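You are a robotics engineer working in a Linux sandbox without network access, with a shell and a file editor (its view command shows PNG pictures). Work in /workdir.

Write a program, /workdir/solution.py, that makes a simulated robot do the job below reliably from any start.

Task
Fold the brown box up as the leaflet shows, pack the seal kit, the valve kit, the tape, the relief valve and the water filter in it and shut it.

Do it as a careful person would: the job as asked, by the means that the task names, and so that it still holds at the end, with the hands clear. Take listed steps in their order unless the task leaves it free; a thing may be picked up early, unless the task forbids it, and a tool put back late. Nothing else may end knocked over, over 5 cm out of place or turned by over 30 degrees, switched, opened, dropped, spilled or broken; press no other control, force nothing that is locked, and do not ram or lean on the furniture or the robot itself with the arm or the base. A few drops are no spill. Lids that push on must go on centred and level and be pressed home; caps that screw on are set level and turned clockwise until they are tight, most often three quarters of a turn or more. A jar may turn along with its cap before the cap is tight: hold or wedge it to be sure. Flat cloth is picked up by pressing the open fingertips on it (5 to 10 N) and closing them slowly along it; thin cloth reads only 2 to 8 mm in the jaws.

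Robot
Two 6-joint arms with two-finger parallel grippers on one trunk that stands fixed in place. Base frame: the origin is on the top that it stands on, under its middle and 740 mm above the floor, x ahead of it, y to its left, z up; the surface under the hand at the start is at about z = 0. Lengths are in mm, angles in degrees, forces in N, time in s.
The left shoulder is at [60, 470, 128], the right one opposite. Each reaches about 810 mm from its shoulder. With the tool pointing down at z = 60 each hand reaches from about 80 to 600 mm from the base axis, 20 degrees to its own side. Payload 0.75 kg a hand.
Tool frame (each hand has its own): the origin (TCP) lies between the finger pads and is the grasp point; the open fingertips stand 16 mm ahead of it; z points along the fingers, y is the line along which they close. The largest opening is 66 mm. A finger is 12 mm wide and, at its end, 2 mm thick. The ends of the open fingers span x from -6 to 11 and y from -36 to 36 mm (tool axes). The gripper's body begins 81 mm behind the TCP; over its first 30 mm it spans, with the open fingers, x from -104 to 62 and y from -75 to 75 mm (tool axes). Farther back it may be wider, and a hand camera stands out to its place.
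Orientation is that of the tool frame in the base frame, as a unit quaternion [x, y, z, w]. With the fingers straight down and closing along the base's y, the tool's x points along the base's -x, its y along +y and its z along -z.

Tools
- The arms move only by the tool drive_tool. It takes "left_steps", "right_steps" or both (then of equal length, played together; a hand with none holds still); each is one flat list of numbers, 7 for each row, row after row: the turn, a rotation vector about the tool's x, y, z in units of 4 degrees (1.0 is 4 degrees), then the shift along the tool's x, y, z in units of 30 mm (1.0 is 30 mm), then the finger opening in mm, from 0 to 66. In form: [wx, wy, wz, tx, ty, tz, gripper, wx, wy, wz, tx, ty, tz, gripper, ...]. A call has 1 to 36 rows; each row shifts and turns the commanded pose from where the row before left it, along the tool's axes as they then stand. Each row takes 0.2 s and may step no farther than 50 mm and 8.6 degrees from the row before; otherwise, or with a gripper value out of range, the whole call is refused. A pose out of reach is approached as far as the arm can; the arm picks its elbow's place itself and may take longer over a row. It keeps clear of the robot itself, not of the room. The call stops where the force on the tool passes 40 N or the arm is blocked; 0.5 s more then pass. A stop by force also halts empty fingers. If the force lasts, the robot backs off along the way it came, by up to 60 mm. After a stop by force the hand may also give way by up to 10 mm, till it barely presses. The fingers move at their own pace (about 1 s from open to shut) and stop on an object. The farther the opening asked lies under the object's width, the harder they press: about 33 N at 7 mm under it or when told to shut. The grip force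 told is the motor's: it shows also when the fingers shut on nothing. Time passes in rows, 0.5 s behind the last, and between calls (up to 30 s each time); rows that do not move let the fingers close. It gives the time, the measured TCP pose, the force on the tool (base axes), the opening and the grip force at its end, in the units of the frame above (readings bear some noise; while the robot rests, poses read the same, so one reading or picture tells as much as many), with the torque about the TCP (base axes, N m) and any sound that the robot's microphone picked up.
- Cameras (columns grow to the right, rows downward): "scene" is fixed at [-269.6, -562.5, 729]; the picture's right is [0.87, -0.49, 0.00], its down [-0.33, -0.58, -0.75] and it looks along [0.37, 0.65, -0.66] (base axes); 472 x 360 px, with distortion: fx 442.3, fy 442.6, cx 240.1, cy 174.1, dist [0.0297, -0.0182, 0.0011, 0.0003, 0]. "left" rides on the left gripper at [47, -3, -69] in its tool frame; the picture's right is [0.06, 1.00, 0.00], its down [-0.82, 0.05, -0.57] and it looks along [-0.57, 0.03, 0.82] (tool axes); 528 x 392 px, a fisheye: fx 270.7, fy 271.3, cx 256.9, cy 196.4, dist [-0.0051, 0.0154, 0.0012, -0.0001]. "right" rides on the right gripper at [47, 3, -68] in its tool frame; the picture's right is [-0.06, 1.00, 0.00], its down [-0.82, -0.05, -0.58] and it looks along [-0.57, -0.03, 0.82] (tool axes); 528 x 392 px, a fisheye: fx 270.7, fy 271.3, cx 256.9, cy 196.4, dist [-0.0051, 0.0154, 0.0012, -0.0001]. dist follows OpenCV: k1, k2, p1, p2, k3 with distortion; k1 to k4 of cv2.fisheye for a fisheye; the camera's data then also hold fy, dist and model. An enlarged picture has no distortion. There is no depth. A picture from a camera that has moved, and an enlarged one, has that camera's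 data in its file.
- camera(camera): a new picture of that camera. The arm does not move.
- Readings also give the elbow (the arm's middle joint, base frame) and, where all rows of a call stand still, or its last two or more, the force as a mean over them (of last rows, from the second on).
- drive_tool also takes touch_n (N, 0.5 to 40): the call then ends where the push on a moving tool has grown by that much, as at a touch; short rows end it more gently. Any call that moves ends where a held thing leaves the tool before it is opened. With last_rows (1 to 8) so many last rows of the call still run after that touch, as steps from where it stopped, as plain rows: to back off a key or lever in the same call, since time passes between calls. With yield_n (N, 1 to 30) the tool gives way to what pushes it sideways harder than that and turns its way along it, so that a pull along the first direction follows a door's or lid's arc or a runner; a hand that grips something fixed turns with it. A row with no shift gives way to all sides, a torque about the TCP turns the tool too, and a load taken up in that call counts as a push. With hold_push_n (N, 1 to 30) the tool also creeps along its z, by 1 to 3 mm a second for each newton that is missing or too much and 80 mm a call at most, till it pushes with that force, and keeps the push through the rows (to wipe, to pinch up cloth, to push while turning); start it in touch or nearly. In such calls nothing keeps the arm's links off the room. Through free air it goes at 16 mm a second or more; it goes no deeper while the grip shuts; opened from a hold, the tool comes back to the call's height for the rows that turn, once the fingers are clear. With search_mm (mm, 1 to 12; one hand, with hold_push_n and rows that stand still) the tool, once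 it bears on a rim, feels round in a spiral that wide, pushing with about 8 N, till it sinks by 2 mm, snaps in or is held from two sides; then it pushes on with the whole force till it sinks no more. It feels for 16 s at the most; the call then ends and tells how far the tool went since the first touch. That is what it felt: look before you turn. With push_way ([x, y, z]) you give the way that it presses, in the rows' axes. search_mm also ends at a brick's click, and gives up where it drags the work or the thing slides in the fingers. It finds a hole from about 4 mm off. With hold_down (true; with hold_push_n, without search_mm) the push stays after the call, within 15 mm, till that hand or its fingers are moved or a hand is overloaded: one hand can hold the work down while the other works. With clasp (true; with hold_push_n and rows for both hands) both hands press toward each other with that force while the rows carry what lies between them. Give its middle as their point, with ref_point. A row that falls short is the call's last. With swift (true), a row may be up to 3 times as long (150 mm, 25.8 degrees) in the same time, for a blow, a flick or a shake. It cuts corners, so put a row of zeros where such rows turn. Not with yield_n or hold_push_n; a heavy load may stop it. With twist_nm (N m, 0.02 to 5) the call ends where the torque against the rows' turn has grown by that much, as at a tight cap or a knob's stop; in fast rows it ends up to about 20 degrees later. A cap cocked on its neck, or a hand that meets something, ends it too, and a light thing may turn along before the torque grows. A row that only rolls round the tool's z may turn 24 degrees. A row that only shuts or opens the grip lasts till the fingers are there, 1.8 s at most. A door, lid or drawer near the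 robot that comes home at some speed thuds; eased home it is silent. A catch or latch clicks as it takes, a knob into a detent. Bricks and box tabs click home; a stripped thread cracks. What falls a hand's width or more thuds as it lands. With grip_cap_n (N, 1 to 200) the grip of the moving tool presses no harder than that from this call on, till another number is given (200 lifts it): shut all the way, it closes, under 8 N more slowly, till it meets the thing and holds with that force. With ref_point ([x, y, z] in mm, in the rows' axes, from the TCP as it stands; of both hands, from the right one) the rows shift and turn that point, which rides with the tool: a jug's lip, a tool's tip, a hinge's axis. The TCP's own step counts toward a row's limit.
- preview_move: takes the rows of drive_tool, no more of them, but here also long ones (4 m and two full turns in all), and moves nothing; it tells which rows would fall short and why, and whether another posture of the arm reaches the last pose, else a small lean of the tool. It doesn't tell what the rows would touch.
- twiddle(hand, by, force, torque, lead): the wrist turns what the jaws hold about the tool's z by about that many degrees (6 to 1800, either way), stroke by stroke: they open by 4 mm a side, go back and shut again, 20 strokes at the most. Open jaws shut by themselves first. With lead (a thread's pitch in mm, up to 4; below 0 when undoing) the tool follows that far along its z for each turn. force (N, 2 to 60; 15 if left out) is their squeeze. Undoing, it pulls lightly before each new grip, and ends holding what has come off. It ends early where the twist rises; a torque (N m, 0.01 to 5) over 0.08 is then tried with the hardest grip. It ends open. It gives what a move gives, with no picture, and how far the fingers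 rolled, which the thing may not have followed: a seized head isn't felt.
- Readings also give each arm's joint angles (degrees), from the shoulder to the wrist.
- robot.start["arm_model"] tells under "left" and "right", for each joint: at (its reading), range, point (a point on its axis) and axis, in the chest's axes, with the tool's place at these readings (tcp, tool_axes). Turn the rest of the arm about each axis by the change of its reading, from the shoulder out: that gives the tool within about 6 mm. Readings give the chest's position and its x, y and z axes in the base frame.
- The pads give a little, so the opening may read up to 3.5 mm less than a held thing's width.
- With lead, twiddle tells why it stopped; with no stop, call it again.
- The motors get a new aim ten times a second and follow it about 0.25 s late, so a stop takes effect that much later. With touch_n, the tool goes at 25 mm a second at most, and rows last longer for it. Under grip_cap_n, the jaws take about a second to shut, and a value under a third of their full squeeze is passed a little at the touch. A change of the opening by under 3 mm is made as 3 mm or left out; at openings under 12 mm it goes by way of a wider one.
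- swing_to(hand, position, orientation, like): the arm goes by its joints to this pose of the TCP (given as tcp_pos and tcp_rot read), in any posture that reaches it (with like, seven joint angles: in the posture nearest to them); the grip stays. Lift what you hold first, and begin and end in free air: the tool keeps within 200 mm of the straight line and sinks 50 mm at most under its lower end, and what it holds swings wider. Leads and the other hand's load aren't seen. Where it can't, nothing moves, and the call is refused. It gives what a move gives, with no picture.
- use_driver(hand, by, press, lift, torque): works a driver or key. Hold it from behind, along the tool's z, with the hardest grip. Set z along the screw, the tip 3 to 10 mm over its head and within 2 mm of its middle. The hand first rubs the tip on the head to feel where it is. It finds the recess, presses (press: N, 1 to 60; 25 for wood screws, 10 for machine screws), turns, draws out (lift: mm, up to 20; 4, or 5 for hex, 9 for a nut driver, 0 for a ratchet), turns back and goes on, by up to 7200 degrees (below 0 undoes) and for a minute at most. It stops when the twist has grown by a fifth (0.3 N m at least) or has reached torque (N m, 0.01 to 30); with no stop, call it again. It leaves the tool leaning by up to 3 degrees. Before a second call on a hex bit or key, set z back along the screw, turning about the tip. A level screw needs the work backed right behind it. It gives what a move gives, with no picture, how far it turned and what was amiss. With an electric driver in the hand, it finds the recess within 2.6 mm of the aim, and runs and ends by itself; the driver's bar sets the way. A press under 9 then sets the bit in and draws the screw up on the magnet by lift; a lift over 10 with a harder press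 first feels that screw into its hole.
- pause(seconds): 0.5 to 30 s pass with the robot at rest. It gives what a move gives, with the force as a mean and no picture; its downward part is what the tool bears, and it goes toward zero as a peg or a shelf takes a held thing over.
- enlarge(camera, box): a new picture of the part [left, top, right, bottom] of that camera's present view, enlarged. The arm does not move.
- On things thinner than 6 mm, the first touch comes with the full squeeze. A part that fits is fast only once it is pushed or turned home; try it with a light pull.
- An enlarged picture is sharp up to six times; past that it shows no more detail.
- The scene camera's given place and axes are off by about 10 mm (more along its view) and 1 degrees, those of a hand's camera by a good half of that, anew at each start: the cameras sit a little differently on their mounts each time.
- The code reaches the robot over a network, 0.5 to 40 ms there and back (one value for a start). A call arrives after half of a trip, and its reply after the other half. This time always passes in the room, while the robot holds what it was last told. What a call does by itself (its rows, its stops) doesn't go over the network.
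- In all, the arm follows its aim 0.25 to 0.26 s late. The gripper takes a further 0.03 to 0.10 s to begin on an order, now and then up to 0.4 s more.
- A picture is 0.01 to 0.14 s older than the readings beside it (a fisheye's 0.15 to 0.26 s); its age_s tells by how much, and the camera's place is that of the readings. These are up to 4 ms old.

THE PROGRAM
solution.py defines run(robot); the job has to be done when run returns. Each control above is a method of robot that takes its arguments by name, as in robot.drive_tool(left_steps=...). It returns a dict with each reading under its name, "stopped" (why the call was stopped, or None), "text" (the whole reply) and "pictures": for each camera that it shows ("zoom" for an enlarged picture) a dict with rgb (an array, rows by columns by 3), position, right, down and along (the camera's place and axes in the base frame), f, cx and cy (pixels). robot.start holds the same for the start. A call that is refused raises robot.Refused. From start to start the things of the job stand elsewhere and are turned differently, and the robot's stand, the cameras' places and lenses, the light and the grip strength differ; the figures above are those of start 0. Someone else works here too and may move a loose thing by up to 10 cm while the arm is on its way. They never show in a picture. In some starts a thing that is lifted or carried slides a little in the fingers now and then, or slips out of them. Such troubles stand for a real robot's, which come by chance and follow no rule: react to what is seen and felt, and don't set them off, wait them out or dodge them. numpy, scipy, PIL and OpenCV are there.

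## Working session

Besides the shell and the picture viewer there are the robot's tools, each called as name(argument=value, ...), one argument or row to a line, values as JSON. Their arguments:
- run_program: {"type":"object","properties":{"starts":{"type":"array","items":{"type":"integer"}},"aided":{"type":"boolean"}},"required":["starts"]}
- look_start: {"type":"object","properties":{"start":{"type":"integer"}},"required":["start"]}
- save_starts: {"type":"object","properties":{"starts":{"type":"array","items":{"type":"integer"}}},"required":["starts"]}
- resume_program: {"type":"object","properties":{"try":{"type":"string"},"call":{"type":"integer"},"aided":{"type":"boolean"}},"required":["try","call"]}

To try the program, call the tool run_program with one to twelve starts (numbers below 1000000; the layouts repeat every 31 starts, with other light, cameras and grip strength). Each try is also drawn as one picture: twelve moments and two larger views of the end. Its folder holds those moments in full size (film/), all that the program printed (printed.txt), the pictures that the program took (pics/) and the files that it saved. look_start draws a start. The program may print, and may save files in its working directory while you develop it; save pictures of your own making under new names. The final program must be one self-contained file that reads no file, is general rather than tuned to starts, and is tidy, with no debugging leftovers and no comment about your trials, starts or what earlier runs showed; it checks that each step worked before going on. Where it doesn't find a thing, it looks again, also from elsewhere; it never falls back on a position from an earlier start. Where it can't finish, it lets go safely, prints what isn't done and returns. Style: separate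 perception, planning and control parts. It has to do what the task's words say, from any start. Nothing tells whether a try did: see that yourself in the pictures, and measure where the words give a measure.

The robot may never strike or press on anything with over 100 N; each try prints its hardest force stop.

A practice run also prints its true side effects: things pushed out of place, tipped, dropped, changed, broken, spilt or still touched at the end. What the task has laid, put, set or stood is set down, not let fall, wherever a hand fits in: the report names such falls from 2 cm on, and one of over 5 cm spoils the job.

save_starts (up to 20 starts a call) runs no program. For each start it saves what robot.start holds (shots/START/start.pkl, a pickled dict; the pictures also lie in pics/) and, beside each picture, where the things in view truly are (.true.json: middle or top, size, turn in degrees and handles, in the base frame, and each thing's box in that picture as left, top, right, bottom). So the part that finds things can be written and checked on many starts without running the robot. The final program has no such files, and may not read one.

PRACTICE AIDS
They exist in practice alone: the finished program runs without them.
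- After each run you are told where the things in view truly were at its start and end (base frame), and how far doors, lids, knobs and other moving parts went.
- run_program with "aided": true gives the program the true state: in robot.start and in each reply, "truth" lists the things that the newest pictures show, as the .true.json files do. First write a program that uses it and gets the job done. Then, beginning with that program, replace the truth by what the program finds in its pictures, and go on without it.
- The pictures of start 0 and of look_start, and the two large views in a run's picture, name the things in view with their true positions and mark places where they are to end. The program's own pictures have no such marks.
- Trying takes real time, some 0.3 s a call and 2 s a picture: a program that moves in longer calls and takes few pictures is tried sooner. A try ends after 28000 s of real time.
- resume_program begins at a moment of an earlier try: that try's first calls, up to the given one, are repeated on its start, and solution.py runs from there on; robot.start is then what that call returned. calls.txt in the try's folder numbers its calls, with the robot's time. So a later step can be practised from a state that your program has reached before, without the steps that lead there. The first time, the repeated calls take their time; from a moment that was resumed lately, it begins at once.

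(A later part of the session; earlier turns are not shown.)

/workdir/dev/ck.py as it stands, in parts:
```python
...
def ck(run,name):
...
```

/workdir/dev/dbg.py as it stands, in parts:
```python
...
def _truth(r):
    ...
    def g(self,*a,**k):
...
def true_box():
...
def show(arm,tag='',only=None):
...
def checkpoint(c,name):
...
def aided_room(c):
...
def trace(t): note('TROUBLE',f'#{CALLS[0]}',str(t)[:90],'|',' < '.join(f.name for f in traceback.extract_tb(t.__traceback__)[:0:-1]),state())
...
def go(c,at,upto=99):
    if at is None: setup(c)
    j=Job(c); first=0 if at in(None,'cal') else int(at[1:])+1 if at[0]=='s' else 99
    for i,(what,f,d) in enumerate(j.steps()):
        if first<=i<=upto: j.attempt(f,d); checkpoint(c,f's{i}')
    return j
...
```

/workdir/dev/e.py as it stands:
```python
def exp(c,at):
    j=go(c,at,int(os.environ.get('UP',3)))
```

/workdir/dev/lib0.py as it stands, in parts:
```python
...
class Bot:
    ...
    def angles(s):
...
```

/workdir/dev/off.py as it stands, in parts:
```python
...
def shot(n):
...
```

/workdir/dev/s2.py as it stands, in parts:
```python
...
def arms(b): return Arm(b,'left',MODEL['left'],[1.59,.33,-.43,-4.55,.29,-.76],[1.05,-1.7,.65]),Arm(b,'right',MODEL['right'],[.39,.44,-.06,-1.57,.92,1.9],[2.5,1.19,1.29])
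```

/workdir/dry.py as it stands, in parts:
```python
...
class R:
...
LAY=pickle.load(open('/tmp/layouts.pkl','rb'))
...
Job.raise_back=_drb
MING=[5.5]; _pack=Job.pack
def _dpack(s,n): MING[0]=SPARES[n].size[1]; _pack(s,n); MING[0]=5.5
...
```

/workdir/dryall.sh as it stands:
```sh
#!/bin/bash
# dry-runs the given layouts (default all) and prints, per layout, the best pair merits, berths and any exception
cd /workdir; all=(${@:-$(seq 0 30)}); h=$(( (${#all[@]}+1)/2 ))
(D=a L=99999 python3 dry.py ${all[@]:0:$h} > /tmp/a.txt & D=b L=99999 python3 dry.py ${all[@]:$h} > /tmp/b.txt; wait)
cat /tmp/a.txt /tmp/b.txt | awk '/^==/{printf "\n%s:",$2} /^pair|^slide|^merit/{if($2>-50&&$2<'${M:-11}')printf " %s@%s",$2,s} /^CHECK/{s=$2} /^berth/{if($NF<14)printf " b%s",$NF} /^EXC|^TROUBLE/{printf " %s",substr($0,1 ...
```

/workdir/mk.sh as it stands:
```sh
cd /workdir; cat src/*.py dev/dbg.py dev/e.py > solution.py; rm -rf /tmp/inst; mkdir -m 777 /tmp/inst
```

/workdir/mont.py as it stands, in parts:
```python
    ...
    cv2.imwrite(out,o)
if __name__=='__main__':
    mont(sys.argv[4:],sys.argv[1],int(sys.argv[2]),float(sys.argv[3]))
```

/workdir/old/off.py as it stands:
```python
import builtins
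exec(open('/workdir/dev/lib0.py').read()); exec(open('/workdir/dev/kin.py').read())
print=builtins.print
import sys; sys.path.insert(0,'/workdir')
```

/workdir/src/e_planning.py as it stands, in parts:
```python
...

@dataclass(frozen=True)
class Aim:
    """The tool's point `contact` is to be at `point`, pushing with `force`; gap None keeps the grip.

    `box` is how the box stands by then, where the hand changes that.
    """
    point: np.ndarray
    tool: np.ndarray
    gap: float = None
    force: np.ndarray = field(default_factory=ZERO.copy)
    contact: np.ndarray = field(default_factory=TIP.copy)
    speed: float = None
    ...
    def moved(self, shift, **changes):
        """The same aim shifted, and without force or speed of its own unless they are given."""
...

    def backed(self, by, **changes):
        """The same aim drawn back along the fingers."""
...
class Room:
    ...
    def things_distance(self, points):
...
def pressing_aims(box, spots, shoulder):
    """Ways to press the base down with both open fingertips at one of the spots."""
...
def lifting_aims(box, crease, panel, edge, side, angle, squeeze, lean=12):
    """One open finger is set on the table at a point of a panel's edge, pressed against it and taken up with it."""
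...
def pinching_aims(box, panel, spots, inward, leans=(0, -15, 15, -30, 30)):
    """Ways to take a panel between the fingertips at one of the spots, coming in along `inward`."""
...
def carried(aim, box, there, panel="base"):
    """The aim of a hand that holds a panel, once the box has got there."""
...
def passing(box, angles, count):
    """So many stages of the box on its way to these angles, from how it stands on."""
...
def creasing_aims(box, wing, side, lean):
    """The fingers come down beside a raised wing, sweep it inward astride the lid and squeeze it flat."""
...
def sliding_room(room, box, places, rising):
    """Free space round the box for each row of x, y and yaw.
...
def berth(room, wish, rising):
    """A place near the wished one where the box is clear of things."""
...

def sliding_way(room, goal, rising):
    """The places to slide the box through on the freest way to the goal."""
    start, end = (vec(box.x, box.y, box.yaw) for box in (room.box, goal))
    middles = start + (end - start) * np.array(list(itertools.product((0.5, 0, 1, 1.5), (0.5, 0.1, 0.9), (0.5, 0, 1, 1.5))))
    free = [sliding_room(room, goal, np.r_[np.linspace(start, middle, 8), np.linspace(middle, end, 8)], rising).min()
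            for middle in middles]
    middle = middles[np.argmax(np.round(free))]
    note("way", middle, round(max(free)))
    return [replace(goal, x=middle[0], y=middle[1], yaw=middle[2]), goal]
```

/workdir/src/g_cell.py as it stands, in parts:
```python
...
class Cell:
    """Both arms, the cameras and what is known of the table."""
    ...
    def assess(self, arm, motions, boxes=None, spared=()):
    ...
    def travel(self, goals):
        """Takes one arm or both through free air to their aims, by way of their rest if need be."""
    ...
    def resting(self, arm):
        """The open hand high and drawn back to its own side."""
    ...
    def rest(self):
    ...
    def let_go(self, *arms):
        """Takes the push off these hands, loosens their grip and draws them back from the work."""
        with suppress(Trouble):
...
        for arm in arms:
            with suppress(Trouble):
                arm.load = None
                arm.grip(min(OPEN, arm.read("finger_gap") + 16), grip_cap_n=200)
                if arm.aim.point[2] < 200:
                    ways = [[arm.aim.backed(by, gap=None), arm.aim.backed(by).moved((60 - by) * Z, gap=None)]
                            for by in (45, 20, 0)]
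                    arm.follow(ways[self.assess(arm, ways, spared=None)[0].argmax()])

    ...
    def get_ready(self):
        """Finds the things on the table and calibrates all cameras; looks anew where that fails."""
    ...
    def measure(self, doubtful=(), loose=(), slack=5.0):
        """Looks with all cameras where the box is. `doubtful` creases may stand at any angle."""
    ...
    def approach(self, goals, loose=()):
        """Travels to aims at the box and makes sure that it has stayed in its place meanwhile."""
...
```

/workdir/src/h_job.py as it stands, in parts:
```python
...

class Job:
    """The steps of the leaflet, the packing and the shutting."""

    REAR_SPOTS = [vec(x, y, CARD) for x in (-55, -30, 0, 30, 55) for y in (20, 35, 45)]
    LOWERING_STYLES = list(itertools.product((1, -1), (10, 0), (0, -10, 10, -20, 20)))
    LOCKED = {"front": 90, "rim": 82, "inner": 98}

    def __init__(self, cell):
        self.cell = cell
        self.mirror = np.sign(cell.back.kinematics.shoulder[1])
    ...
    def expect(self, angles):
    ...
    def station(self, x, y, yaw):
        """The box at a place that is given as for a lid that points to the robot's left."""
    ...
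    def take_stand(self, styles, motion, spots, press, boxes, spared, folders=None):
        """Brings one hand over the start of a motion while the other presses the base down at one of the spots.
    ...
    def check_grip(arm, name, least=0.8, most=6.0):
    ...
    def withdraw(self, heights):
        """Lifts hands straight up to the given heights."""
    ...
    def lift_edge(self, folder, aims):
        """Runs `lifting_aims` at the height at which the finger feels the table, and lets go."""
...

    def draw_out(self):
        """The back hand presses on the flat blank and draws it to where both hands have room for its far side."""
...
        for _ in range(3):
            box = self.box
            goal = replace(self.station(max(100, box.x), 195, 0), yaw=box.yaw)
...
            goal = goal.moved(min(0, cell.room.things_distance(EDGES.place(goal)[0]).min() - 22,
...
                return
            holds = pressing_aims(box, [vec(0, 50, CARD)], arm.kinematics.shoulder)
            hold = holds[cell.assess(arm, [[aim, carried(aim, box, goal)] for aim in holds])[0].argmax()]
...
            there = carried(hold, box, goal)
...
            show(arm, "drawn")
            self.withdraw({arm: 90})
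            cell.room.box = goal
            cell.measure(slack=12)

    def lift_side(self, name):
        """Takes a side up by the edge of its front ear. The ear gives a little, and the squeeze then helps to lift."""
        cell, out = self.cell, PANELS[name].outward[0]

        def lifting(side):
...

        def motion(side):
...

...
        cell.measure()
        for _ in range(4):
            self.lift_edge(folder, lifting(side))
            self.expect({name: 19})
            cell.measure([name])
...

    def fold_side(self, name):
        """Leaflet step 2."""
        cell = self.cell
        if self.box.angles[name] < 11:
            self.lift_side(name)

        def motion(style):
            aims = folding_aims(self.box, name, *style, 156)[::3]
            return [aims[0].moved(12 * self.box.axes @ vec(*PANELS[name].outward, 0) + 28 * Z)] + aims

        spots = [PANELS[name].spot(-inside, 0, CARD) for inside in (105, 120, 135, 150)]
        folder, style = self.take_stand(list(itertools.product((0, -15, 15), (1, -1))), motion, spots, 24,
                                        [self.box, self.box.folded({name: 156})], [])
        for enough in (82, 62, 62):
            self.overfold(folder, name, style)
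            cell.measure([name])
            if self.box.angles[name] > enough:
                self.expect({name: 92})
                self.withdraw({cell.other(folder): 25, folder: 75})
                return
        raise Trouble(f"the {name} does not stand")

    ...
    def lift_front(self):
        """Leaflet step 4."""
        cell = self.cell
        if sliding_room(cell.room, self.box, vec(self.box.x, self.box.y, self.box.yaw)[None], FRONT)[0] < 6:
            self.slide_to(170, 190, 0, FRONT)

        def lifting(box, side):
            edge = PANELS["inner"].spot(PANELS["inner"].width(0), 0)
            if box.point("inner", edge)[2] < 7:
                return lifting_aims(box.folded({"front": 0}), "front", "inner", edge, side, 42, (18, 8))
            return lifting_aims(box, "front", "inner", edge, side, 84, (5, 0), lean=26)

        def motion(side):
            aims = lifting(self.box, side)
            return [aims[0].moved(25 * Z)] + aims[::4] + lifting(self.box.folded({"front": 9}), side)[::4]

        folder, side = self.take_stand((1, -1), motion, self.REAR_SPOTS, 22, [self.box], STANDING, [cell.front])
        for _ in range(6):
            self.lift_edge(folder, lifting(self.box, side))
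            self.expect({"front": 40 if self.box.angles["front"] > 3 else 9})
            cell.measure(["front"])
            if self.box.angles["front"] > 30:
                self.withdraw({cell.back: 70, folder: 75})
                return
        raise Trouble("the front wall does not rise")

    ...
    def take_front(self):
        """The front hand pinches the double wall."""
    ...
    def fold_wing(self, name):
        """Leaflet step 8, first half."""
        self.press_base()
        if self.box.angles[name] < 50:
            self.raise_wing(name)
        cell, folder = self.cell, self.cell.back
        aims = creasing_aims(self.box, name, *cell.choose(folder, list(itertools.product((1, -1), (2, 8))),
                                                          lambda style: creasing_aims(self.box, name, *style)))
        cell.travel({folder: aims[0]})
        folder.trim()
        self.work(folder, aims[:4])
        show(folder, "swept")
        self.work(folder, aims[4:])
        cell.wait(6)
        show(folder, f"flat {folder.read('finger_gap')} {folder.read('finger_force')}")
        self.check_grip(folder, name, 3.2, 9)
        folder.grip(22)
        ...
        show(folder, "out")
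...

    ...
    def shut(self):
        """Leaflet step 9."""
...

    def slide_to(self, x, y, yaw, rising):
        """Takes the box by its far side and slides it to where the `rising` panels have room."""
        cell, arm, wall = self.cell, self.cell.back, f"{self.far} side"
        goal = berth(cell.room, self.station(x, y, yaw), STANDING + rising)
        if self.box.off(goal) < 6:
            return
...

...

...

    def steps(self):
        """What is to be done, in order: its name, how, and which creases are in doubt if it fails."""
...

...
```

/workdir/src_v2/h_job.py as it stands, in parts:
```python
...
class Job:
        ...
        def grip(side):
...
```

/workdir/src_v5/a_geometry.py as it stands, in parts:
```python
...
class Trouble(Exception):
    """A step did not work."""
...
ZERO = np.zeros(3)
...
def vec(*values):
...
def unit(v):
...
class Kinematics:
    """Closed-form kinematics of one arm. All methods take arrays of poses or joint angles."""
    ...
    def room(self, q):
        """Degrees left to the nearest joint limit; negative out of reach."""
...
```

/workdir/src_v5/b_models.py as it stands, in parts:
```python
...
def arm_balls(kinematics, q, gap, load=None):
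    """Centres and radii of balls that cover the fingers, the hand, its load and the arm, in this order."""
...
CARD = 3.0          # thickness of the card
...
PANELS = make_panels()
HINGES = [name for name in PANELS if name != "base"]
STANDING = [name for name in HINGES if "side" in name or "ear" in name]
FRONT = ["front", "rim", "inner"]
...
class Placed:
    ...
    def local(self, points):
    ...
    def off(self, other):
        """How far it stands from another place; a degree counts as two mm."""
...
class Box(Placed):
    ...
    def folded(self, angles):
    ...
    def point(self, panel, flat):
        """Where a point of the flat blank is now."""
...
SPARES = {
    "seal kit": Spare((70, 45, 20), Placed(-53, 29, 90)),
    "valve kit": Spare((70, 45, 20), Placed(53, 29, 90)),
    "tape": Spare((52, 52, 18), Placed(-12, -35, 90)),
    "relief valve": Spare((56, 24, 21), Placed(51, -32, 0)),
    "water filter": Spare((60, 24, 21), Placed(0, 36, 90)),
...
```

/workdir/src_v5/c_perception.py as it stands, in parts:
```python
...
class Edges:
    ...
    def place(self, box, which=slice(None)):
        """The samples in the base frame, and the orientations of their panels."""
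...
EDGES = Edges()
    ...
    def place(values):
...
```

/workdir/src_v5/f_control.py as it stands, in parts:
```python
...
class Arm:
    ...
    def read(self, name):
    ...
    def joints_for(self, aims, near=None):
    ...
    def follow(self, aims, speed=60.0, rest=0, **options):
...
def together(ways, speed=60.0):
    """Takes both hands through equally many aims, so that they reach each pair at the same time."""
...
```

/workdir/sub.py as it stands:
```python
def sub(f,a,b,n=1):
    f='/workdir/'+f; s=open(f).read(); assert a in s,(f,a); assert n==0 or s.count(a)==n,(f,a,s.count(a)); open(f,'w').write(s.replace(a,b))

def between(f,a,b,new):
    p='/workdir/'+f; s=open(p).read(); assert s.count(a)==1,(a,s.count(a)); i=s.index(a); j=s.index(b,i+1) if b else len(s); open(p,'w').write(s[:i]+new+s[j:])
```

```bash
cd /workdir
python3 - <<'EOF'
from sub import sub,between
sub('src/g_cell.py','''        for arm in arms:
            with suppress(Trouble):
                arm.load = None
                arm.follow([arm.aim.moved(ZERO, gap=None)])
''','''        with suppress(Trouble):
            together({arm: [arm.aim.moved(ZERO, gap=None, force=force) for force in (arm.aim.force * Z, ZERO)]
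                      for arm in arms})
        for arm in arms:
            with suppress(Trouble):
                arm.load = None
''',1)
s=open('src/h_job.py').read()
a=s.index('    def draw_out(self):'); b=s.index('    def fold_side(self, name):')
s=s[:a]+'''    def draw_out(self):
        """The back hand presses on the flat blank and draws it to where both hands have room for its far side."""
        cell, arm = self.cell, self.cell.back
        for _ in range(3):
            box = self.box
            goal = replace(self.station(max(100, box.x), 195, 0), yaw=box.yaw)
            side = goal.point("base", PANELS[f"{self.far} side"].ring)
            goal = goal.moved(min(0, cell.room.things_distance(EDGES.place(goal)[0]).min() - 22,
                                  cell.room.things_distance(side).min() - 50) * X)
            if box.off(goal) < 15 and box.x < goal.x + 9:
                return
            holds = pressing_aims(box, [vec(0, 50, CARD)], arm.kinematics.shoulder)
            hold = holds[cell.assess(arm, [[aim, carried(aim, box, goal)] for aim in holds])[0].argmax()]
            cell.approach({arm: hold.moved(20 * Z), cell.front: cell.resting(cell.front)})
            self.hold(arm, hold, 22)
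            there = carried(hold, box, goal)
            arm.follow([replace(there, force=8 * unit(there.point - hold.point) - 22 * Z)], 30, rest=2)
            show(arm, "drawn")
            self.withdraw({arm: 90})
            cell.room.box = goal
            cell.measure(slack=12)

    def lift_side(self, name):
        """Takes a side up by the edge of its front ear. The ear gives a little, and the squeeze then helps to lift."""
        cell, out = self.cell, PANELS[name].outward[0]

        def lifting(side):
            return lifting_aims(self.box, name, name, vec(157.5 * out, -112, 0), side, 56, (20, 20))

        def motion(side):
            """With room for the soft arms to be commanded toward each other, and to spring there if the edge slips."""
            aims = lifting(side)
            return [aims[0].moved(28 * Z), *aims[::3], *(aims[5].moved(-by * out * self.box.axes @ X) for by in (40, 80))]

        spots = [vec(-x * out, y, CARD) for x in (0, 25, 50, 75) for y in (-112, -98)]
        folder, side = self.take_stand((1, -1), motion, spots, 26, [self.box], [], [cell.back])
        cell.measure()
        for _ in range(4):
            self.lift_edge(folder, lifting(side))
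            self.expect({name: 19})
            cell.measure([name])
            if self.box.angles[name] > 11:
                self.withdraw({cell.front: 25, folder: 60})
                return
        raise Trouble(f"the {name} does not rise")

'''+s[b:]
open('src/h_job.py','w').write(s)
EOF
./mk.sh; M=10 ./dryall.sh
```

```text
0: -3.7@s0 8.5@s0 -37.0@s2 -37.1@s2 -37.3@s2 -37.5@s2 -37.5@s2 EXC take_stand:1831 < _dts:2539 < lift_side:1921 < fold_side:1936 < attempt:2394 < go:2521
1: 1.8@s0 -21.0@s2 -21.1@s2 -21.3@s2 -21.5@s2 -21.5@s2 EXC take_stand:1831 < _dts:2539 < lift_side:1921 < fold_side:1936 < attempt:2394 < go:2521
2: -21.7@s2 -21.9@s2 -22.0@s2 -22.2@s2 -22.2@s2 EXC take_stand:1831 < _dts:2539 < lift_side:1921 < fold_side:1936 < attempt:2394 < go:2521
3: -4.9@s0 -36.9@s2 -37.0@s2 -37.2@s2 -37.4@s2 -37.4@s2 EXC take_stand:1831 < _dts:2539 < lift_side:1921 < fold_side:1936 < attempt:2394 < go:2521
4: -1.4@s0 -21.0@s2 -21.2@s2 -21.3@s2 -21.5@s2 -21.5@s2 EXC take_stand:1831 < _dts:2539 < lift_side:1921 < fold_side:1936 < attempt:2394 < go:2521
5: -0.6@s0 -21.0@s2 -21.1@s2 -21.3@s2 -21.5@s2 -21.5@s2 EXC take_stand:1831 < _dts:2539 < lift_side:1921 < fold_side:1936 < attempt:2394 < go:2521
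6: -0.7@s0 -21.0@s2 -21.1@s2 -21.3@s2 -21.5@s2 -21.5@s2 EXC take_stand:1831 < _dts:2539 < lift_side:1921 < fold_side:1936 < attempt:2394 < go:2521
7: -0.3@s0 -21.0@s2 -21.1@s2 -21.3@s2 -21.5@s2 -21.5@s2 EXC take_stand:1831 < _dts:2539 < lift_side:1921 < fold_side:1936 < attempt:2394 < go:2521
8: -1.1@s0 -21.0@s2 -21.1@s2 -21.3@s2 -21.5@s2 -21.5@s2 EXC take_stand:1831 < _dts:2539 < lift_side:1921 < fold_side:1936 < attempt:2394 < go:2521
9: 0.4@s0 -26.9@s2 -27.0@s2 -27.2@s2 -27.4@s2 -27.4@s2 EXC take_stand:1831 < _dts:2539 < lift_side:1921 < fold_side:1936 < attempt:2394 < go:2521
10: -4.1@s0 -4.1@s0 -4.1@s0 -4.1@s0 -4.1@s0 EXC travel:1550 < approach:1751 < take_stand:1832 < _dts:2539 < lift_side:1921 < fold_side
11: -21.0@s2 -21.1@s2 -21.3@s2 -21.5@s2 -21.5@s2 EXC take_stand:1831 < _dts:2539 < lift_side:1921 < fold_side:1936 < attempt:2394 < go:2521
12: 2.5@s0 5.2@s2
13: -1.7@s0 -21.7@s2 -21.8@s2 -22.0@s2 -22.2@s2 -22.2@s2 EXC take_stand:1831 < _dts:2539 < lift_side:1921 < fold_side:1936 < attempt:2394 < go:2521
14: -5.1@s0 -37.0@s2 -37.0@s2 -37.2@s2 -37.4@s2 -37.4@s2 EXC take_stand:1831 < _dts:2539 < lift_side:1921 < fold_side:1936 < attempt:2394 < go:2521
15: 0.4@s0 -21.0@s2 -21.1@s2 -21.3@s2 -21.5@s2 -21.5@s2 EXC take_stand:1831 < _dts:2539 < lift_side:1921 < fold_side:1936 < attempt:2394 < go:2521
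16: -21.0@s2 -21.1@s2 -21.3@s2 -21.5@s2 -21.5@s2 EXC take_stand:1831 < _dts:2539 < lift_side:1921 < fold_side:1936 < attempt:2394 < go:2521
17: -6.8@s0 -6.8@s0 -6.8@s0 -6.8@s0 -6.8@s0 EXC take_stand:1831 < _dts:2539 < lift_side:1921 < fold_side:1936 < attempt:2394 < go:2521
18: 6.4@s0 1.6@s2 0.9@s2 0.9@s2 0.9@s2 0.9@s2 EXC travel:1550 < approach:1751 < take_stand:1832 < _dts:2539 < lift_side:1921 < fold_side
19: -4.9@s0 -4.9@s0 -4.9@s0 -4.9@s0 -4.9@s0 EXC travel:1550 < approach:1751 < take_stand:1832 < _dts:2539 < lift_side:1921 < fold_side
20: 2.5@s0 7.3@s0 -31.8@s2 -32.0@s2 -32.2@s2 -32.4@s2 -32.4@s2 EXC take_stand:1831 < _dts:2539 < lift_side:1921 < fold_side:1936 < attempt:2394 < go:2521
21: -37.6@s2 -37.8@s2 -37.9@s2 -38.1@s2 -38.1@s2 EXC take_stand:1831 < _dts:2539 < lift_side:1921 < fold_side:1936 < attempt:2394 < go:2521
22: -0.6@s0 9.6@s0 1.6@s2 0.9@s2 0.9@s2 0.9@s2 0.9@s2 EXC travel:1550 < approach:1751 < take_stand:1832 < _dts:2539 < lift_side:1921 < fold_side
23: -1.1@s0 -31.7@s2 -31.9@s2 -32.0@s2 -32.2@s2 -32.2@s2 EXC take_stand:1831 < _dts:2539 < lift_side:1921 < fold_side:1936 < attempt:2394 < go:2521
24: -6.1@s0 -6.1@s0 -6.1@s0 -6.1@s0 -6.1@s0 EXC take_stand:1831 < _dts:2539 < lift_side:1921 < fold_side:1936 < attempt:2394 < go:2521
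25: -4.7@s0 -35.2@s2 -35.4@s2 -35.5@s2 -35.7@s2 -35.7@s2 EXC take_stand:1831 < _dts:2539 < lift_side:1921 < fold_side:1936 < attempt:2394 < go:2521
26: 2.5@s0 -21.0@s2 -21.1@s2 -21.3@s2 -21.5@s2 -21.5@s2 EXC take_stand:1831 < _dts:2539 < lift_side:1921 < fold_side:1936 < attempt:2394 < go:2521
27: -5.0@s0 -4.9@s0 -4.9@s0 -4.9@s0 -4.9@s0 EXC travel:1550 < approach:1751 < take_stand:1832 < _dts:2539 < lift_side:1921 < fold_side
28: -6.1@s0 -6.1@s0 -6.1@s0 -6.1@s0 -6.1@s0 EXC take_stand:1831 < _dts:2539 < lift_side:1921 < fold_side:1936 < attempt:2394 < go:2521
29: -1.1@s0 -21.7@s2 -21.9@s2 -22.0@s2 -22.2@s2 -22.2@s2 EXC take_stand:1831 < _dts:2539 < lift_side:1921 < fold_side:1936 < attempt:2394 < go:2521
30: 1.5@s0 7.4@s0 -30.5@s2 -30.7@s2 -30.8@s2 -31.0@s2 -31.0@s2 EXC take_stand:1831 < _dts:2539 < lift_side:1921 < fold_side:1936 < attempt:2394 < go:2521
```

```bash
cd /workdir && for n in 4 28; do WHY=2 L=99000 python3 dry.py $n | grep -v -E '^(berth|way|why r|Trying)' | head -16 | cut -c1-150; done; cat > /tmp/t2.py <<'EOF'
exec(open('/workdir/dev/off.py').read())
for n in (49,105,109,245):
    st,_=shot(n if n!=245 else 28); K={h:Kinematics(st['arm_model'][h],vec(*st['chest position'])) for h in('left','right')}
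    LOG,PICS=pickle.load(open(f'/workdir/runs/064_start{n}/log.pkl','rb')); o=[]
    for e in LOG:
        if max(np.hypot(*e[h][3][:2]) for h in K)>19:
            d=[]
            for i in(0,1):
                (a,ra),(b,rb)=(arm_balls(K[h],e[h][i],66) for h in K); d.append(int((cdist(a,b)-ra[:,None]-rb).min()))
            o.append(('l' if np.hypot(*e['left'][3][:2])>19 else 'r',*d))
    print(n,o)
EOF
python3 /tmp/t2.py
```

```text
== 4 ready [0. 0. 0.] ('leaflet', array([0., 0., 0.])) ('board', array([0., 0., 0.]))
CHECKPOINT cal 72
CHECKPOINT s0 82
why l . . . . . . .
why l . . . . . . .
pair -1.4 16.4 -2.1
why l . . . . .
why l . . . . .
pair 16.6 17.0 16.4
CHECKPOINT s1 122
CHECKPOINT s2 137
why l room37:14 room37:10 room37:16 . . . ./e-100
why l room39:-19 room39:-26 room39:-16 room39:-5 room39:10 . .
pair -21.0 -30.5 15.4
why l room37:14 room37:10 room37:16 . . . ./e-100
why l room39:-19 room39:-26 room39:-16 room39:-5 room39:10 . .
== 28 ready [0. 0. 0.] ('leaflet', array([0., 0., 0.])) ('board', array([0., 0., 0.]))
CHECKPOINT cal 70
CHECKPOINT s0 80
why l . . . . . . .
why l . . . . . . .
pair -6.1 16.3 -9.5
why l . . . . . . .
why l . . . . . . .
pair -6.1 16.4 -9.5
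why l . . . . . . .
why l . . . . . . .
pair -6.1 16.4 -9.5
why l . . . . . . .
why l . . . . . . .
pair -6.1 16.4 -9.5
why l . . . . . . .
49 [('r', 65, -5), ('r', 65, -5), ('r', 64, -5), ('r', 63, -6), ('l', 44, -5), ('l', 43, -6)]
105 [('l', 47, -15), ('l', 45, -16), ('l', 49, 0)]
109 [('r', 57, -3), ('r', 34, -19)]
245 [('r', 46, -10), ('r', 47, -10), ('r', 47, -8), ('r', 47, -8), ('r', 48, -7), ('r', 50, -6), ('r', 40, -8), ('r', 27, -8), ('r', -7, -11), ('l', 53, 14), ('l', 49, -7), ('l', 43, -7)]
```

```bash
cd /workdir && python3 - <<'EOF'
from sub import sub,between
sub('src/h_job.py',"for by in (40, 80))]","for by in (32, 64))]",1)
sub('src/h_job.py',"for x in (0, 25, 50, 75) for y in (-112, -98)]","for x in (0, 20, 40, 60) for y in (-112, -98)]",1)
EOF
L="4 28 17 24 10 0 25 18"; ./mk.sh; cp solution.py /tmp/s0.py
for y in 195 220; do sed "s/max(100, box.x), 195/max(100, box.x), $y/" /tmp/s0.py > solution.py; UP=1 M=30 ./dryall.sh $L | cut -c1-60 | tr '\n' ' '; echo; done
sed "s/max(100, box.x), 195/max(100, box.x), 140/; s/157.5 \* out, -112/157.5 * out, 112/; s/for y in (-112, -98)/for y in (112, 98)/" /tmp/s0.py > solution.py; UP=1 M=30 ./dryall.sh $L | cut -c1-60 | tr '\n' ' '
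```

```text
 4: 3.2@s0 16.6@s0 28: -0.1@s0 17.2@s0 17: -4.8@s0 9.7@s0 24: -4.9@s0 -4.9@s0 -4.9@s0 -4.9@s0 -4.9@s0 EXC travel:1550  10: -3.8@s0 17.0@s0 0: -0.5@s0 8.5@s0 25: -1.7@s0 16.3@s0 18: 1.8@s0 1.8@s0 1.8@s0 1.8@s0 10.9@s0 10.8@s0 EXC travel:1  
 4: 8.8@s0 17.3@s0 28: 1.4@s0 16.4@s0 17: 2.0@s0 9.7@s0 24: 7.6@s0 15.0@s0 10: 5.4@s0 16.8@s0 0: 2.7@s0 8.5@s0 25: 4.1@s0 17.2@s0 18: 2.6@s0 2.6@s0 2.6@s0 2.6@s0 2.6@s0 EXC travel:1550 < app  
 4: 11.9@s0 16.9@s0 28: 14.5@s0 17.2@s0 17: 9.4@s0 8.2@s0 24: 10.2@s0 13.3@s0 10: 14.9@s0 17.4@s0 0: 12.0@s0 9.1@s0 25: 12.8@s0 14.1@s0 18: 12.0@s0 13.4@s0  
```

```bash
cd /workdir && python3 - <<'EOF'
from sub import sub,between
sub('src/e_planning.py','''def sliding_way(room, goal, rising):''','''def flat_berth(room, wish, side):
    """A place near the wished one where the flat blank is clear of things and a hand fits in beside its side."""
    def merit(box):
        return min(0, room.things_distance(EDGES.place(box)[0]).min() - 16,
                   room.things_distance(box.point(side, PANELS[side].ring)).min() - 52) - 0.2 * box.off(wish)

    return max((wish.moved(vec(x, y, 0)) for x in range(-48, 13, 4) for y in range(-30, 31, 6)), key=merit)


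def sliding_way(room, goal, rising):''',1)
sub('src/h_job.py','''            goal = replace(self.station(max(100, box.x), 195, 0), yaw=box.yaw)
            side = goal.point("base", PANELS[f"{self.far} side"].ring)
            goal = goal.moved(min(0, cell.room.things_distance(EDGES.place(goal)[0]).min() - 22,
                                  cell.room.things_distance(side).min() - 50) * X)
''','''            wish = self.station(np.clip(box.x, 90, 200), np.clip(self.mirror * box.y, 60, 140), 0)
            goal = flat_berth(cell.room, replace(wish, yaw=box.yaw), f"{self.far} side")
''',1)
sub('src/h_job.py','''        """Takes a side up by the edge of its front ear. The ear gives a little, and the squeeze then helps to lift."""
        cell, out = self.cell, PANELS[name].outward[0]
''','''        """Takes a side up by the edge of an ear. The ear gives a little, and the squeeze then helps to lift."""
        cell, out, end = self.cell, PANELS[name].outward[0], 1 if self.far in name else -1
''',1)
sub('src/h_job.py',"vec(157.5 * out, -112, 0)","vec(157.5 * out, 112 * end, 0)",1)
sub('src/h_job.py',"[vec(-x * out, y, CARD) for x in (0, 20, 40, 60) for y in (-112, -98)]","[vec(-x * out, y * end, CARD) for x in (0, 20, 40, 60) for y in (112, 98)]",1)
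EOF
./mk.sh;  M=9 ./dryall.sh | cut -c1-140
```

```text
0: -0.3@s2
1: 4.4@s2
2: 4.3@s2
3: 1.6@s2
4: 4.1@s2
5: 4.4@s2
6: 4.4@s2
7: 4.4@s2
8: 4.4@s2
9: 1.9@s2
10: 1.7@s2
11: 4.3@s2
12: 5.5@s2
13: 4.1@s2
14: 1.8@s2
15: 4.4@s2
16: 5.9@s2
17: 1.7@s2
18: 2.0@s2
19: 8.7@s0 5.4@s0 1.3@s2
20: 0.5@s2
21: 6.9@s0 -0.7@s2
22: 7.5@s0 2.0@s2
23: 1.0@s2
24: 0.2@s2
25: 3.1@s2
26: 4.4@s2
27: 7.2@s0 1.4@s2
28: 5.2@s2
29: 4.4@s2
30: 1.3@s2
```

```bash
cd /workdir && for d in runs/062_start{221,100,105,109,120,245,31}; do echo $d; awk '/CHECKPOINT s3 /{f=1} /CHECKPOINT s11 /{print; exit} f&&/^(TROUBLE|  !)/' $d/out.txt | grep -v -E "held thing|click|sound" | cut -c1-210; done; grep -h -B3 -A1 "no room" runs/062_start221/out.txt | head -8 | cut -c1-200; grep -h "40 N" runs/062_*/out.txt | cut -c1-200 | head -5
```

```text
runs/062_start221
CHECKPOINT s11 call 461 t 707.2 [195 33 -3] rim=80 inner=99 lid=12 flap=-3 lw~1
runs/062_start100
CHECKPOINT s11 call 349 t 576.4 [183 30 5] rim=79 inner=100 lid=10 flap=-2
runs/062_start105
CHECKPOINT s11 call 332 t 540.4 [163 31 -1] rim=81 inner=99 lid=10 flap=-4
runs/062_start109
CHECKPOINT s11 call 319 t 507.2 [182 -29 176] rim=79 inner=100 back~-1 lid=11 flap=-2
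runs/062_start120
CHECKPOINT s11 call 290 t 486.3 [174 31 7] rim=79 inner=100 lid=11 flap=-4
runs/062_start245
CHECKPOINT s11 call 348 t 584.2 [179 32 13] rim=79 inner=100 back~-1 lid=12 flap=-4
runs/062_start31
CHECKPOINT s11 call 315 t 524.8 [170 40 5] rim=79 inner=100 lid=13 flap=-5
meas #466 t713 [-1.3 -1.1  0.2]
meas #471 t718 [-1.3  0.2  0.3] back 34/33 lid 10/12
merit -9.9 8
TROUBLE #471 the left hand has no room to work | choose < _dch < raise_wing < fold_wing [195 33 -3] rim=80 inner=99 back=33 lid~12 flap=-3 lw~1
meas #481 t728 [-1.5  1.4  0.5] lid 8/12 lw 2/1
--
CHECKPOINT s19 call 712 t 1095.2 [195 36 -8] rim=80 inner=99 back=21 lid=12 flap~62 rw~103 lw~102
meas #717 t1101 [ 0.5 -1.5  0.7] back 25/21 lid 9/12
  ! ['stopped in row 9 (left hand): the force on the tool passed its limit at 40 N (the readings are from after the stop) (hand on the other arm); the commanded pose is now the measured one']
TROUBLE #187 stopped in row 9 (left hand): the force on the tool passed its limit at 40 N (the readings | play < work < lift_edge < fold_side [30 199 -10] rs=22 ls=1
EXC play:1491 < work:1850 < lift_edge:1866 < fold_side:1924 < attempt:2375 < go:2502 < exp:2529 < run:2471 <run_path>.Trouble: stopped in row 9 (left hand): the force on the tool passed its limit at 4
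```

```bash
cd /workdir && UP=99 S=33 LID=11 M=3 ./dryall.sh | sed -E 's/ -?[0-9.]+@s2( |$)/ /' | grep -v -E ': *$' | cut -c1-140
```

```text
0: b0 -1.6@s11 1.8@s15
3: b9
4: -19.7@s11 -19.7@s11 -19.7@s11 -19.7@s11 -19.7@s11 EXC choose:1549 < _dch:2552 < raise_wing:2149 < fold_wing:2159 < attempt:2401 < go:2528
8: b7 -0.9@s11
9: b8
12: b3 -6.0@s11
13: b8 -6.9@s11 -6.1@s11 -6.1@s11 -6.1@s11 -6.1@s11 EXC travel:1559 < raise_wing:2151 < fold_wing:2159 < attempt:2401 < go:2528 < exp:2555 <
14: b8
15: b12 2.0@s11
17: b4
18: b8 2.7@s11
19: b4 1.7@s15
20: b13
21: b7 2.1@s15
22: b13 1.9@s12
23: b11 -5.2@s11 -6.4@s11 -6.4@s11 -6.4@s11 -6.4@s11 EXC travel:1559 < fold_wing:2163 < attempt:2401 < go:2528 < exp:2555 < run:2497 Trouble
24: b12
25: b4
26: b10
27: b8
28: 2.2@s12
29: -2.5@s11
30: b8
```

```bash
cd /workdir && cat > /tmp/t4.py <<'EOF'
exec(open('/workdir/dev/ck.py').read())
def note(*a): pass
def cell_for(n):
    st,tr=shot(n); st['truth']=list(LAY[n].values()); T.clear(); _truth(st); c=Cell(R(st)); CELL[0]=c; c.room.box=box=true_box(); aided_room(c)
    c.back,c.front=sorted(c.arms.values(),key=lambda arm:-box.local(arm.kinematics.shoulder)[1]); j=Job(c)
    j.expect({**{n:90 for n in STANDING},**j.LOCKED}); c.room.box=berth(c.room,j.station(175,30,5),HINGES); return c,j
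def merits(c,box,name):
    stages,out=passing(box,{name:116},4),PANELS[name].outward[0]
    grips=[replace(g,gap=50.) for g in pinching_aims(box,name,[vec(out*134,257,0)],-Y,-out*vec(-8,0,6,13,25))]
    a=c.assess(c.back,[[g.backed(40)]+[carried(g,box,t,name) for t in stages] for g in grips],[box])[0].max()
    b2=box.folded({name:65}); b=c.assess(c.back,[creasing_aims(b2,name,s,l) for s in(1,-1) for l in(2,8)],[b2])[0].max()
    return min(a,b)
if __name__=='__main__':
  for n in map(int,sys.argv[1:]):
    c,j=cell_for(n); j.expect({'back':30,'lid':11}); b0=c.box; c.back.q=c.back.joints_for([c.resting(c.back)])[0]; print('==',n,vec(b0.x,b0.y,b0.yaw),vec(*astuple(c.room.leaflet)),vec(*astuple(c.room.board)))
    for yaw in (5,-5,-15,-25):
        o=[]
        for x in(160,180,200):
            b=berth(c.room,j.station(x,10,yaw),HINGES)
            o.append(f"({b.x:.0f},{b.y:.0f},{b.yaw:.0f}) r{sliding_room(c.room,b,vec(b.x,b.y,b.yaw)[None],HINGES)[0]:.0f} n{merits(c,b,j.near+' wing'):.0f} f{merits(c,b,j.far+' wing'):.0f}")
        print(*o,sep=' | ')
EOF
python3 /tmp/t4.py 4 13 12 22 19 0
```

```text
== 4 [176.5  25.    5.5] [450.  85. -98.] [ 116. -193.  -85.]
(170,18,4) r14 n6 f8 | (180,18,4) r14 n4 f8 | (200,20,4) r14 n2 f8
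(172,25,-1) r14 n-11 f8 | (177,26,-2) r14 n-22 f8 | (200,26,-2) r14 n-27 f8
(177,35,-8) r14 n-40 f8 | (190,35,-10) r14 n-31 f8 | (204,35,-11) r14 n-17 f8
(188,44,-14) r14 n-16 f8 | (192,45,-16) r14 n-6 f-1 | (200,40,-14) r14 n-6 f-2
== 13 [185.5  23.5   0. ] [431.  46. -94.] [ 107. -185.  -92.]
(168,30,4) r14 n0 f8 | (180,28,2) r14 n-2 f8 | (200,26,2) r14 n-9 f8
(172,18,-3) r14 n-16 f8 | (182,18,-4) r14 n-21 f8 | (200,18,-4) r14 n-20 f8
(176,28,-8) r14 n-34 f8 | (186,28,-10) r14 n-26 f-2 | (188,28,-10) r14 n-25 f-2
(183,35,-12) r14 n-25 f-3 | (184,34,-12) r14 n-25 f-3 | (184,34,-12) r14 n-25 f-3
== 12 [160.   28.5   2.5] [372. -34. -93.] [  90. -188.  -96.]
(160,18,2) r5 n3 f8 | (164,30,-2) r7 n-13 f8 | (164,30,-2) r7 n-13 f8
(164,30,-2) r7 n-13 f8 | (164,30,-2) r7 n-13 f8 | (164,30,-2) r7 n-13 f8
(165,35,-3) r7 n-26 f8 | (165,35,-3) r7 n-26 f8 | (165,35,-3) r7 n-26 f8
(148,10,-10) r-0 n-24 f8 | (148,10,-10) r-0 n-24 f8 | (160,42,-10) r-4 n-49 f8
== 22 [166.5  28.5   9. ] [391. 100. -89.] [ 101. -224.  -79.]
(170,10,4) r14 n6 f8 | (170,10,4) r14 n6 f8 | (172,10,3) r14 n6 f8
(170,8,1) r14 n5 f7 | (170,8,1) r14 n5 f7 | (173,7,2) r14 n6 f8
(166,10,-2) r10 n0 f-0 | (166,10,-2) r10 n0 f-0 | (168,5,0) r13 n6 f4
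(150,10,-13) r-0 n-22 f-29 | (150,10,-13) r-0 n-22 f-29 | (160,4,-10) r-2 n-16 f-26
== 19 [168.  30.   9.] [399. 113. -86.] [ 111. -192.  -92.]
(170,22,2) r14 n2 f8 | (182,24,4) r14 n2 f7 | (185,25,5) r14 n2 f8
(170,17,0) r14 n1 f2 | (170,17,0) r14 n1 f2 | (173,18,1) r14 n1 f3
(170,16,-0) r14 n-1 f-0 | (170,16,-0) r14 n-1 f-0 | (170,18,0) r14 n1 f2
(162,15,-10) r1 n-26 f-27 | (162,15,-10) r1 n-26 f-27 | (162,14,-10) r1 n-26 f-27
== 0 [168.5  31.5   7. ] [395.  89. -90.] [ 109. -185.  -94.]
(170,28,2) r14 n-4 f8 | (175,27,1) r14 n-4 f8 | (175,27,1) r14 n-4 f8
(170,25,-0) r14 n-7 f7 | (170,25,-0) r14 n-7 f7 | (175,27,1) r14 n-4 f8
(170,25,-0) r14 n-7 f7 | (170,25,-0) r14 n-7 f7 | (170,25,-0) r14 n-7 f7
(156,20,-12) r-0 n-30 f-26 | (156,20,-12) r-0 n-30 f-26 | (162,14,-10) r-0 n-26 f-22
```

```bash
cd /workdir && sed -i 's/for yaw in (5,-5,-15,-25)/for yaw in (8,14,20,28)/; s/for x in(160,180,200)/for x in(160,190)/' /tmp/t4.py && python3 /tmp/t4.py 4 13 12 22 19 0 2
```

```text
== 4 [176.5  25.    5.5] [450.  85. -98.] [ 116. -193.  -85.]
(168,24,7) r14 n2 f7 | (190,22,5) r14 n3 f8
(168,28,10) r14 n2 f7 | (185,30,10) r14 n2 f7
(167,37,15) r14 n6 f2 | (186,38,15) r14 n2 f6
(165,46,22) r14 n8 f-4 | (188,45,19) r14 n6 f2
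== 13 [185.5  23.5   0. ] [431.  46. -94.] [ 107. -185.  -92.]
(168,32,4) r14 n2 f8 | (192,30,4) r14 n-0 f8
(166,42,10) r14 n2 f7 | (190,38,9) r14 n2 f8
(165,46,14) r14 n6 f6 | (190,42,11) r14 n2 f7
(170,48,15) r14 n6 f6 | (190,48,16) r14 n2 f7
== 12 [160.   28.5   2.5] [372. -34. -93.] [  90. -188.  -96.]
(162,17,0) r6 n2 f8 | (164,22,-2) r6 n-7 f8
(162,18,0) r6 n2 f8 | (162,18,0) r6 n2 f8
(155,42,10) r4 n2 f7 | (155,42,10) r4 n2 f7
(150,50,20) r2 n8 f-12 | (154,40,13) r2 n6 f6
== 22 [166.5  28.5   9. ] [391. 100. -89.] [ 101. -224.  -79.]
(170,10,4) r14 n6 f8 | (170,10,4) r14 n6 f8
(170,10,4) r14 n6 f8 | (170,10,4) r14 n6 f8
(165,34,10) r12 n2 f7 | (166,30,8) r13 n2 f7
(160,50,16) r11 n7 f2 | (160,50,16) r11 n7 f2
== 19 [168.  30.   9.] [399. 113. -86.] [ 111. -192.  -92.]
(168,26,6) r14 n2 f8 | (184,26,6) r14 n2 f8
(167,34,10) r14 n2 f7 | (180,32,8) r14 n2 f8
(166,42,15) r14 n6 f2 | (174,38,13) r14 n2 f7
(165,46,19) r14 n7 f2 | (168,46,19) r14 n7 f2
== 0 [168.5  31.5   7. ] [395.  89. -90.] [ 109. -185.  -94.]
(170,30,2) r14 n-3 f8 | (173,30,2) r14 n-3 f8
(166,40,8) r14 n2 f8 | (170,35,6) r14 n2 f8
(165,44,10) r14 n2 f7 | (165,44,10) r14 n2 f7
(162,48,14) r13 n6 f6 | (162,48,14) r13 n6 f6
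== 2 [ 175.   -25.  -185.5] [-190.   -7.   89.] [126. 239.  89.]
(170,-12,-188) r14 n2 f7 | (190,-10,-188) r14 n2 f7
(172,-13,-194) r14 n2 f2 | (190,-10,-194) r14 n2 f6
(175,-15,-200) r14 n7 f2 | (190,-10,-200) r14 n6 f2
(180,-20,-206) r14 n8 f2 | (190,-10,-208) r14 n8 f6
```

```bash
cd /workdir && python3 - <<'EOF'
from sub import sub,between
s=open('src/h_job.py').read()
a=s.index('    def steps(self):')
s=s[:a]+'''    def carry_to(self, x, y, yaw, slack):
        """Takes the box by its front wall and slides it to a place, unless it is within the slack of it."""
        cell, arm = self.cell, self.cell.front
        goal = berth(cell.room, self.station(x, y, yaw), HINGES)
        if self.box.off(goal) < slack:
            return
        cell.let_go(arm)
        cell.travel({cell.back: cell.resting(cell.back)})
        self.take_front()
        for _ in range(3):
            arm.follow([carried(arm.aim, self.box, there) for there in sliding_way(cell.room, goal, HINGES)], 30)
            cell.room.box = goal
            cell.measure(slack=8)
            if self.box.off(goal) < 7:
                break
        arm.grip(30)
        self.withdraw({arm: 70})
        cell.measure([], ["back", "lid"])
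        if self.box.off(goal) > 20:
            raise Trouble("the box has not come along")

    def steps(self):
        near, far = self.near, self.far
        ears = [f"{near} front ear", f"{near} back ear", f"{far} back ear", f"{far} front ear"]
        clear_of_mast = partial(self.slide_to, 168, 220, 0, [])
        clear_of_arm = partial(self.slide_to, 175, 30, 5, HINGES)
        turned = partial(self.carry_to, 170, 36, 11)
        return [Step(f"fold the {far} side up", self.draw_out, partial(self.fold_side, f"{far} side"), [f"{far} side"]),
                Step(f"fold the {near} side up", partial(clear_of_mast, 12), partial(self.fold_side, f"{near} side"),
                     [f"{near} side"]),
                *[Step(f"fold the {ear} in", partial(clear_of_mast, 40), partial(self.fold_ear, ear), []) for ear in ears],
                Step("fold the front wall up", partial(clear_of_mast, 50), self.lift_front, ["front"]),
                Step("roll the front wall over and lock it", partial(clear_of_arm, 15), self.roll_front, FRONT),
                Step("fold the back wall up", partial(clear_of_arm, 15), self.raise_back, ["lid"]),
                *[Step(f"fold the {side} wing in", partial(turned, slack), partial(self.fold_wing, f"{side} wing"),
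                       ["lid", f"{side} wing"]) for side, slack in ((near, 11), (far, 20))],
                Step("fold the flap in", partial(turned, 30), self.fold_flap, ["lid"]),
                *[Step(f"pack the {name}", partial(turned, 40), partial(self.pack, name), []) for name in SPARES],
                Step("shut the lid", partial(turned, 40), self.shut, ["lid"])]

    def attempt(self, step, tries=5):
        """Runs a step. Where it fails, lets go, looks at the box and runs it again."""
        for left in reversed(range(tries)):
            try:
                step.place()
                return step.act()
            except Trouble as trouble:
                trace(trouble)
                if not left:
                    raise
                print(f"Trying again: {trouble}.")
                self.cell.let_go(*self.cell.arms.values())
                self.cell.measure(step.doubtful, slack=8)


def run(robot):
    cell = Cell(robot)
    undone = ["fold the box", "pack it", "shut it"]
    try:
        cell.get_ready()
        job = Job(cell)
        undone = [step.name for step in job.steps()]
        for step in job.steps():
            job.attempt(step)
            undone.remove(step.name)
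        print("The box is folded, packed and shut.")
    except Trouble as trouble:
        cell.let_go(*cell.arms.values())
        with suppress(Trouble):
            cell.rest()
        print(f"Stopped because {trouble}. Not done: {'; '.join(undone)}.")
'''
open('src/h_job.py','w').write(s)
sub('src/h_job.py','''class Job:
''','''@dataclass(frozen=True)
class Step:
    """A part of the job: what puts the box in place for it, what does it, and the creases in doubt if it fails."""
    name: str
    place: Callable
    act: Callable
    doubtful: list


class Job:
''',1)
sub('src/h_job.py','''    def slide_to(self, x, y, yaw, rising):
        """Takes the box by its far side and slides it to where the `rising` panels have room."""''','''    def slide_to(self, x, y, yaw, rising, slack):
        """Takes the box by its far side and slides it to where the `rising` panels have room, unless it is about there."""''',1)
sub('src/h_job.py',"if self.box.off(goal) < 6:","if self.box.off(goal) < slack:",1)
sub('src/h_job.py',"self.slide_to(170, 190, 0, FRONT)","self.slide_to(170, 200, 0, FRONT, 6)",1)
sub('src/h_job.py',"if box.off(goal) < 15 and box.x < goal.x + 9:","if box.off(goal) < 15 + box.angles[f\"{self.far} side\"] and box.x < goal.x + 9:",1)
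sub('src/h_job.py',"self.check_grip(folder, name, 3.2, 9)","self.check_grip(folder, name, most=9)",1)
sub('dev/dbg.py','''    for i,(what,f,d) in enumerate(j.steps()):
        if first<=i<=upto: j.attempt(f,d); checkpoint(c,f's{i}')''','''    for i,st in enumerate(j.steps()):
        if first<=i<=upto: j.attempt(st); checkpoint(c,f's{i}')''',1)
EOF
sed -n 1,30p src/a_geometry.py
```

```text
"""Folds a flat roll-front mailer box, packs five spares into it and shuts it.

The file has five parts: models (arm, hand and box), perception, planning, control and the job.
Lengths are in mm, angles in degrees, forces in N.
"""
import itertools
import re
from contextlib import suppress
from dataclasses import dataclass, field, replace
from functools import cached_property, partial

import cv2
import numpy as np
from scipy.spatial.distance import cdist
from scipy.spatial.transform import Rotation


class Trouble(Exception):
    """A step did not work."""


# ======================================================================================
# Models
# ======================================================================================

X, Y, Z = np.eye(3)
ZERO = np.zeros(3)
DOWN = np.diag([-1.0, 1.0, -1.0])       # tool pointing down, closing along y
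TIP = np.array([3.0, 0.0, 16.0])        # middle of the fingertips, in the tool frame
OPEN = 66.0
```

```bash
cd /workdir && python3 - <<'EOF'
from sub import sub,between
sub('src/a_geometry.py',"from functools import cached_property, partial\n","from functools import cached_property, partial\nfrom typing import Callable\n",1)
sub('src/h_job.py',"15 + box.angles[f\"{self.far} side\"] and","15 and",1)
sub('dev/e.py',"'UP',3","'UP',99",1)
sub('dry.py',"_pack=Job.pack","_pack=Job.pack",1)
EOF
./mk.sh; time S=31 LID=10 M=1 ./dryall.sh | sed -E 's/ b[0-9]+//g' | grep -v -E ': *$' | cut -c1-140
```

```text
0: -0.3@s0
10: -10.5@s10 -10.5@s10 -10.6@s10 -10.6@s10 -10.6@s10 EXC choose:1550 < _dch:2584 < fold_flap:2203 < attempt:2433 < go:2560 < exp:2587 < run
12: -7.1@s8 0.9@s12
18: EXC choose:1550 < _dch:2584 < stow:2247 < pack:2281 < _dpack:44 < attempt:2433 < go:2560 <
19: EXC check_grip:1862 < slide_to:2378 < attempt:2432 < go:2560 < exp:2587 < run:2529 Trouble
20: EXC check_grip:1862 < slide_to:2378 < attempt:2432 < go:2560 < exp:2587 < run:2529 Trouble
21: EXC check_grip:1862 < slide_to:2378 < attempt:2432 < go:2560 < exp:2587 < run:2529 Trouble
22: EXC check_grip:1862 < slide_to:2378 < attempt:2432 < go:2560 < exp:2587 < run:2529 Trouble
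23: EXC check_grip:1862 < slide_to:2378 < attempt:2432 < go:2560 < exp:2587 < run:2529 Trouble
24: EXC check_grip:1862 < slide_to:2378 < attempt:2432 < go:2560 < exp:2587 < run:2529 Trouble
25: EXC check_grip:1862 < slide_to:2378 < attempt:2432 < go:2560 < exp:2587 < run:2529 Trouble
26: EXC check_grip:1862 < slide_to:2378 < attempt:2432 < go:2560 < exp:2587 < run:2529 Trouble
27: EXC check_grip:1862 < slide_to:2378 < attempt:2432 < go:2560 < exp:2587 < run:2529 Trouble
28: EXC check_grip:1862 < slide_to:2378 < attempt:2432 < go:2560 < exp:2587 < run:2529 Trouble
29: EXC check_grip:1862 < slide_to:2378 < attempt:2432 < go:2560 < exp:2587 < run:2529 Trouble
30: EXC check_grip:1862 < slide_to:2378 < attempt:2432 < go:2560 < exp:2587 < run:2529 Trouble

real	9m12.596s
user	12m55.820s
sys	0m30.610s
```

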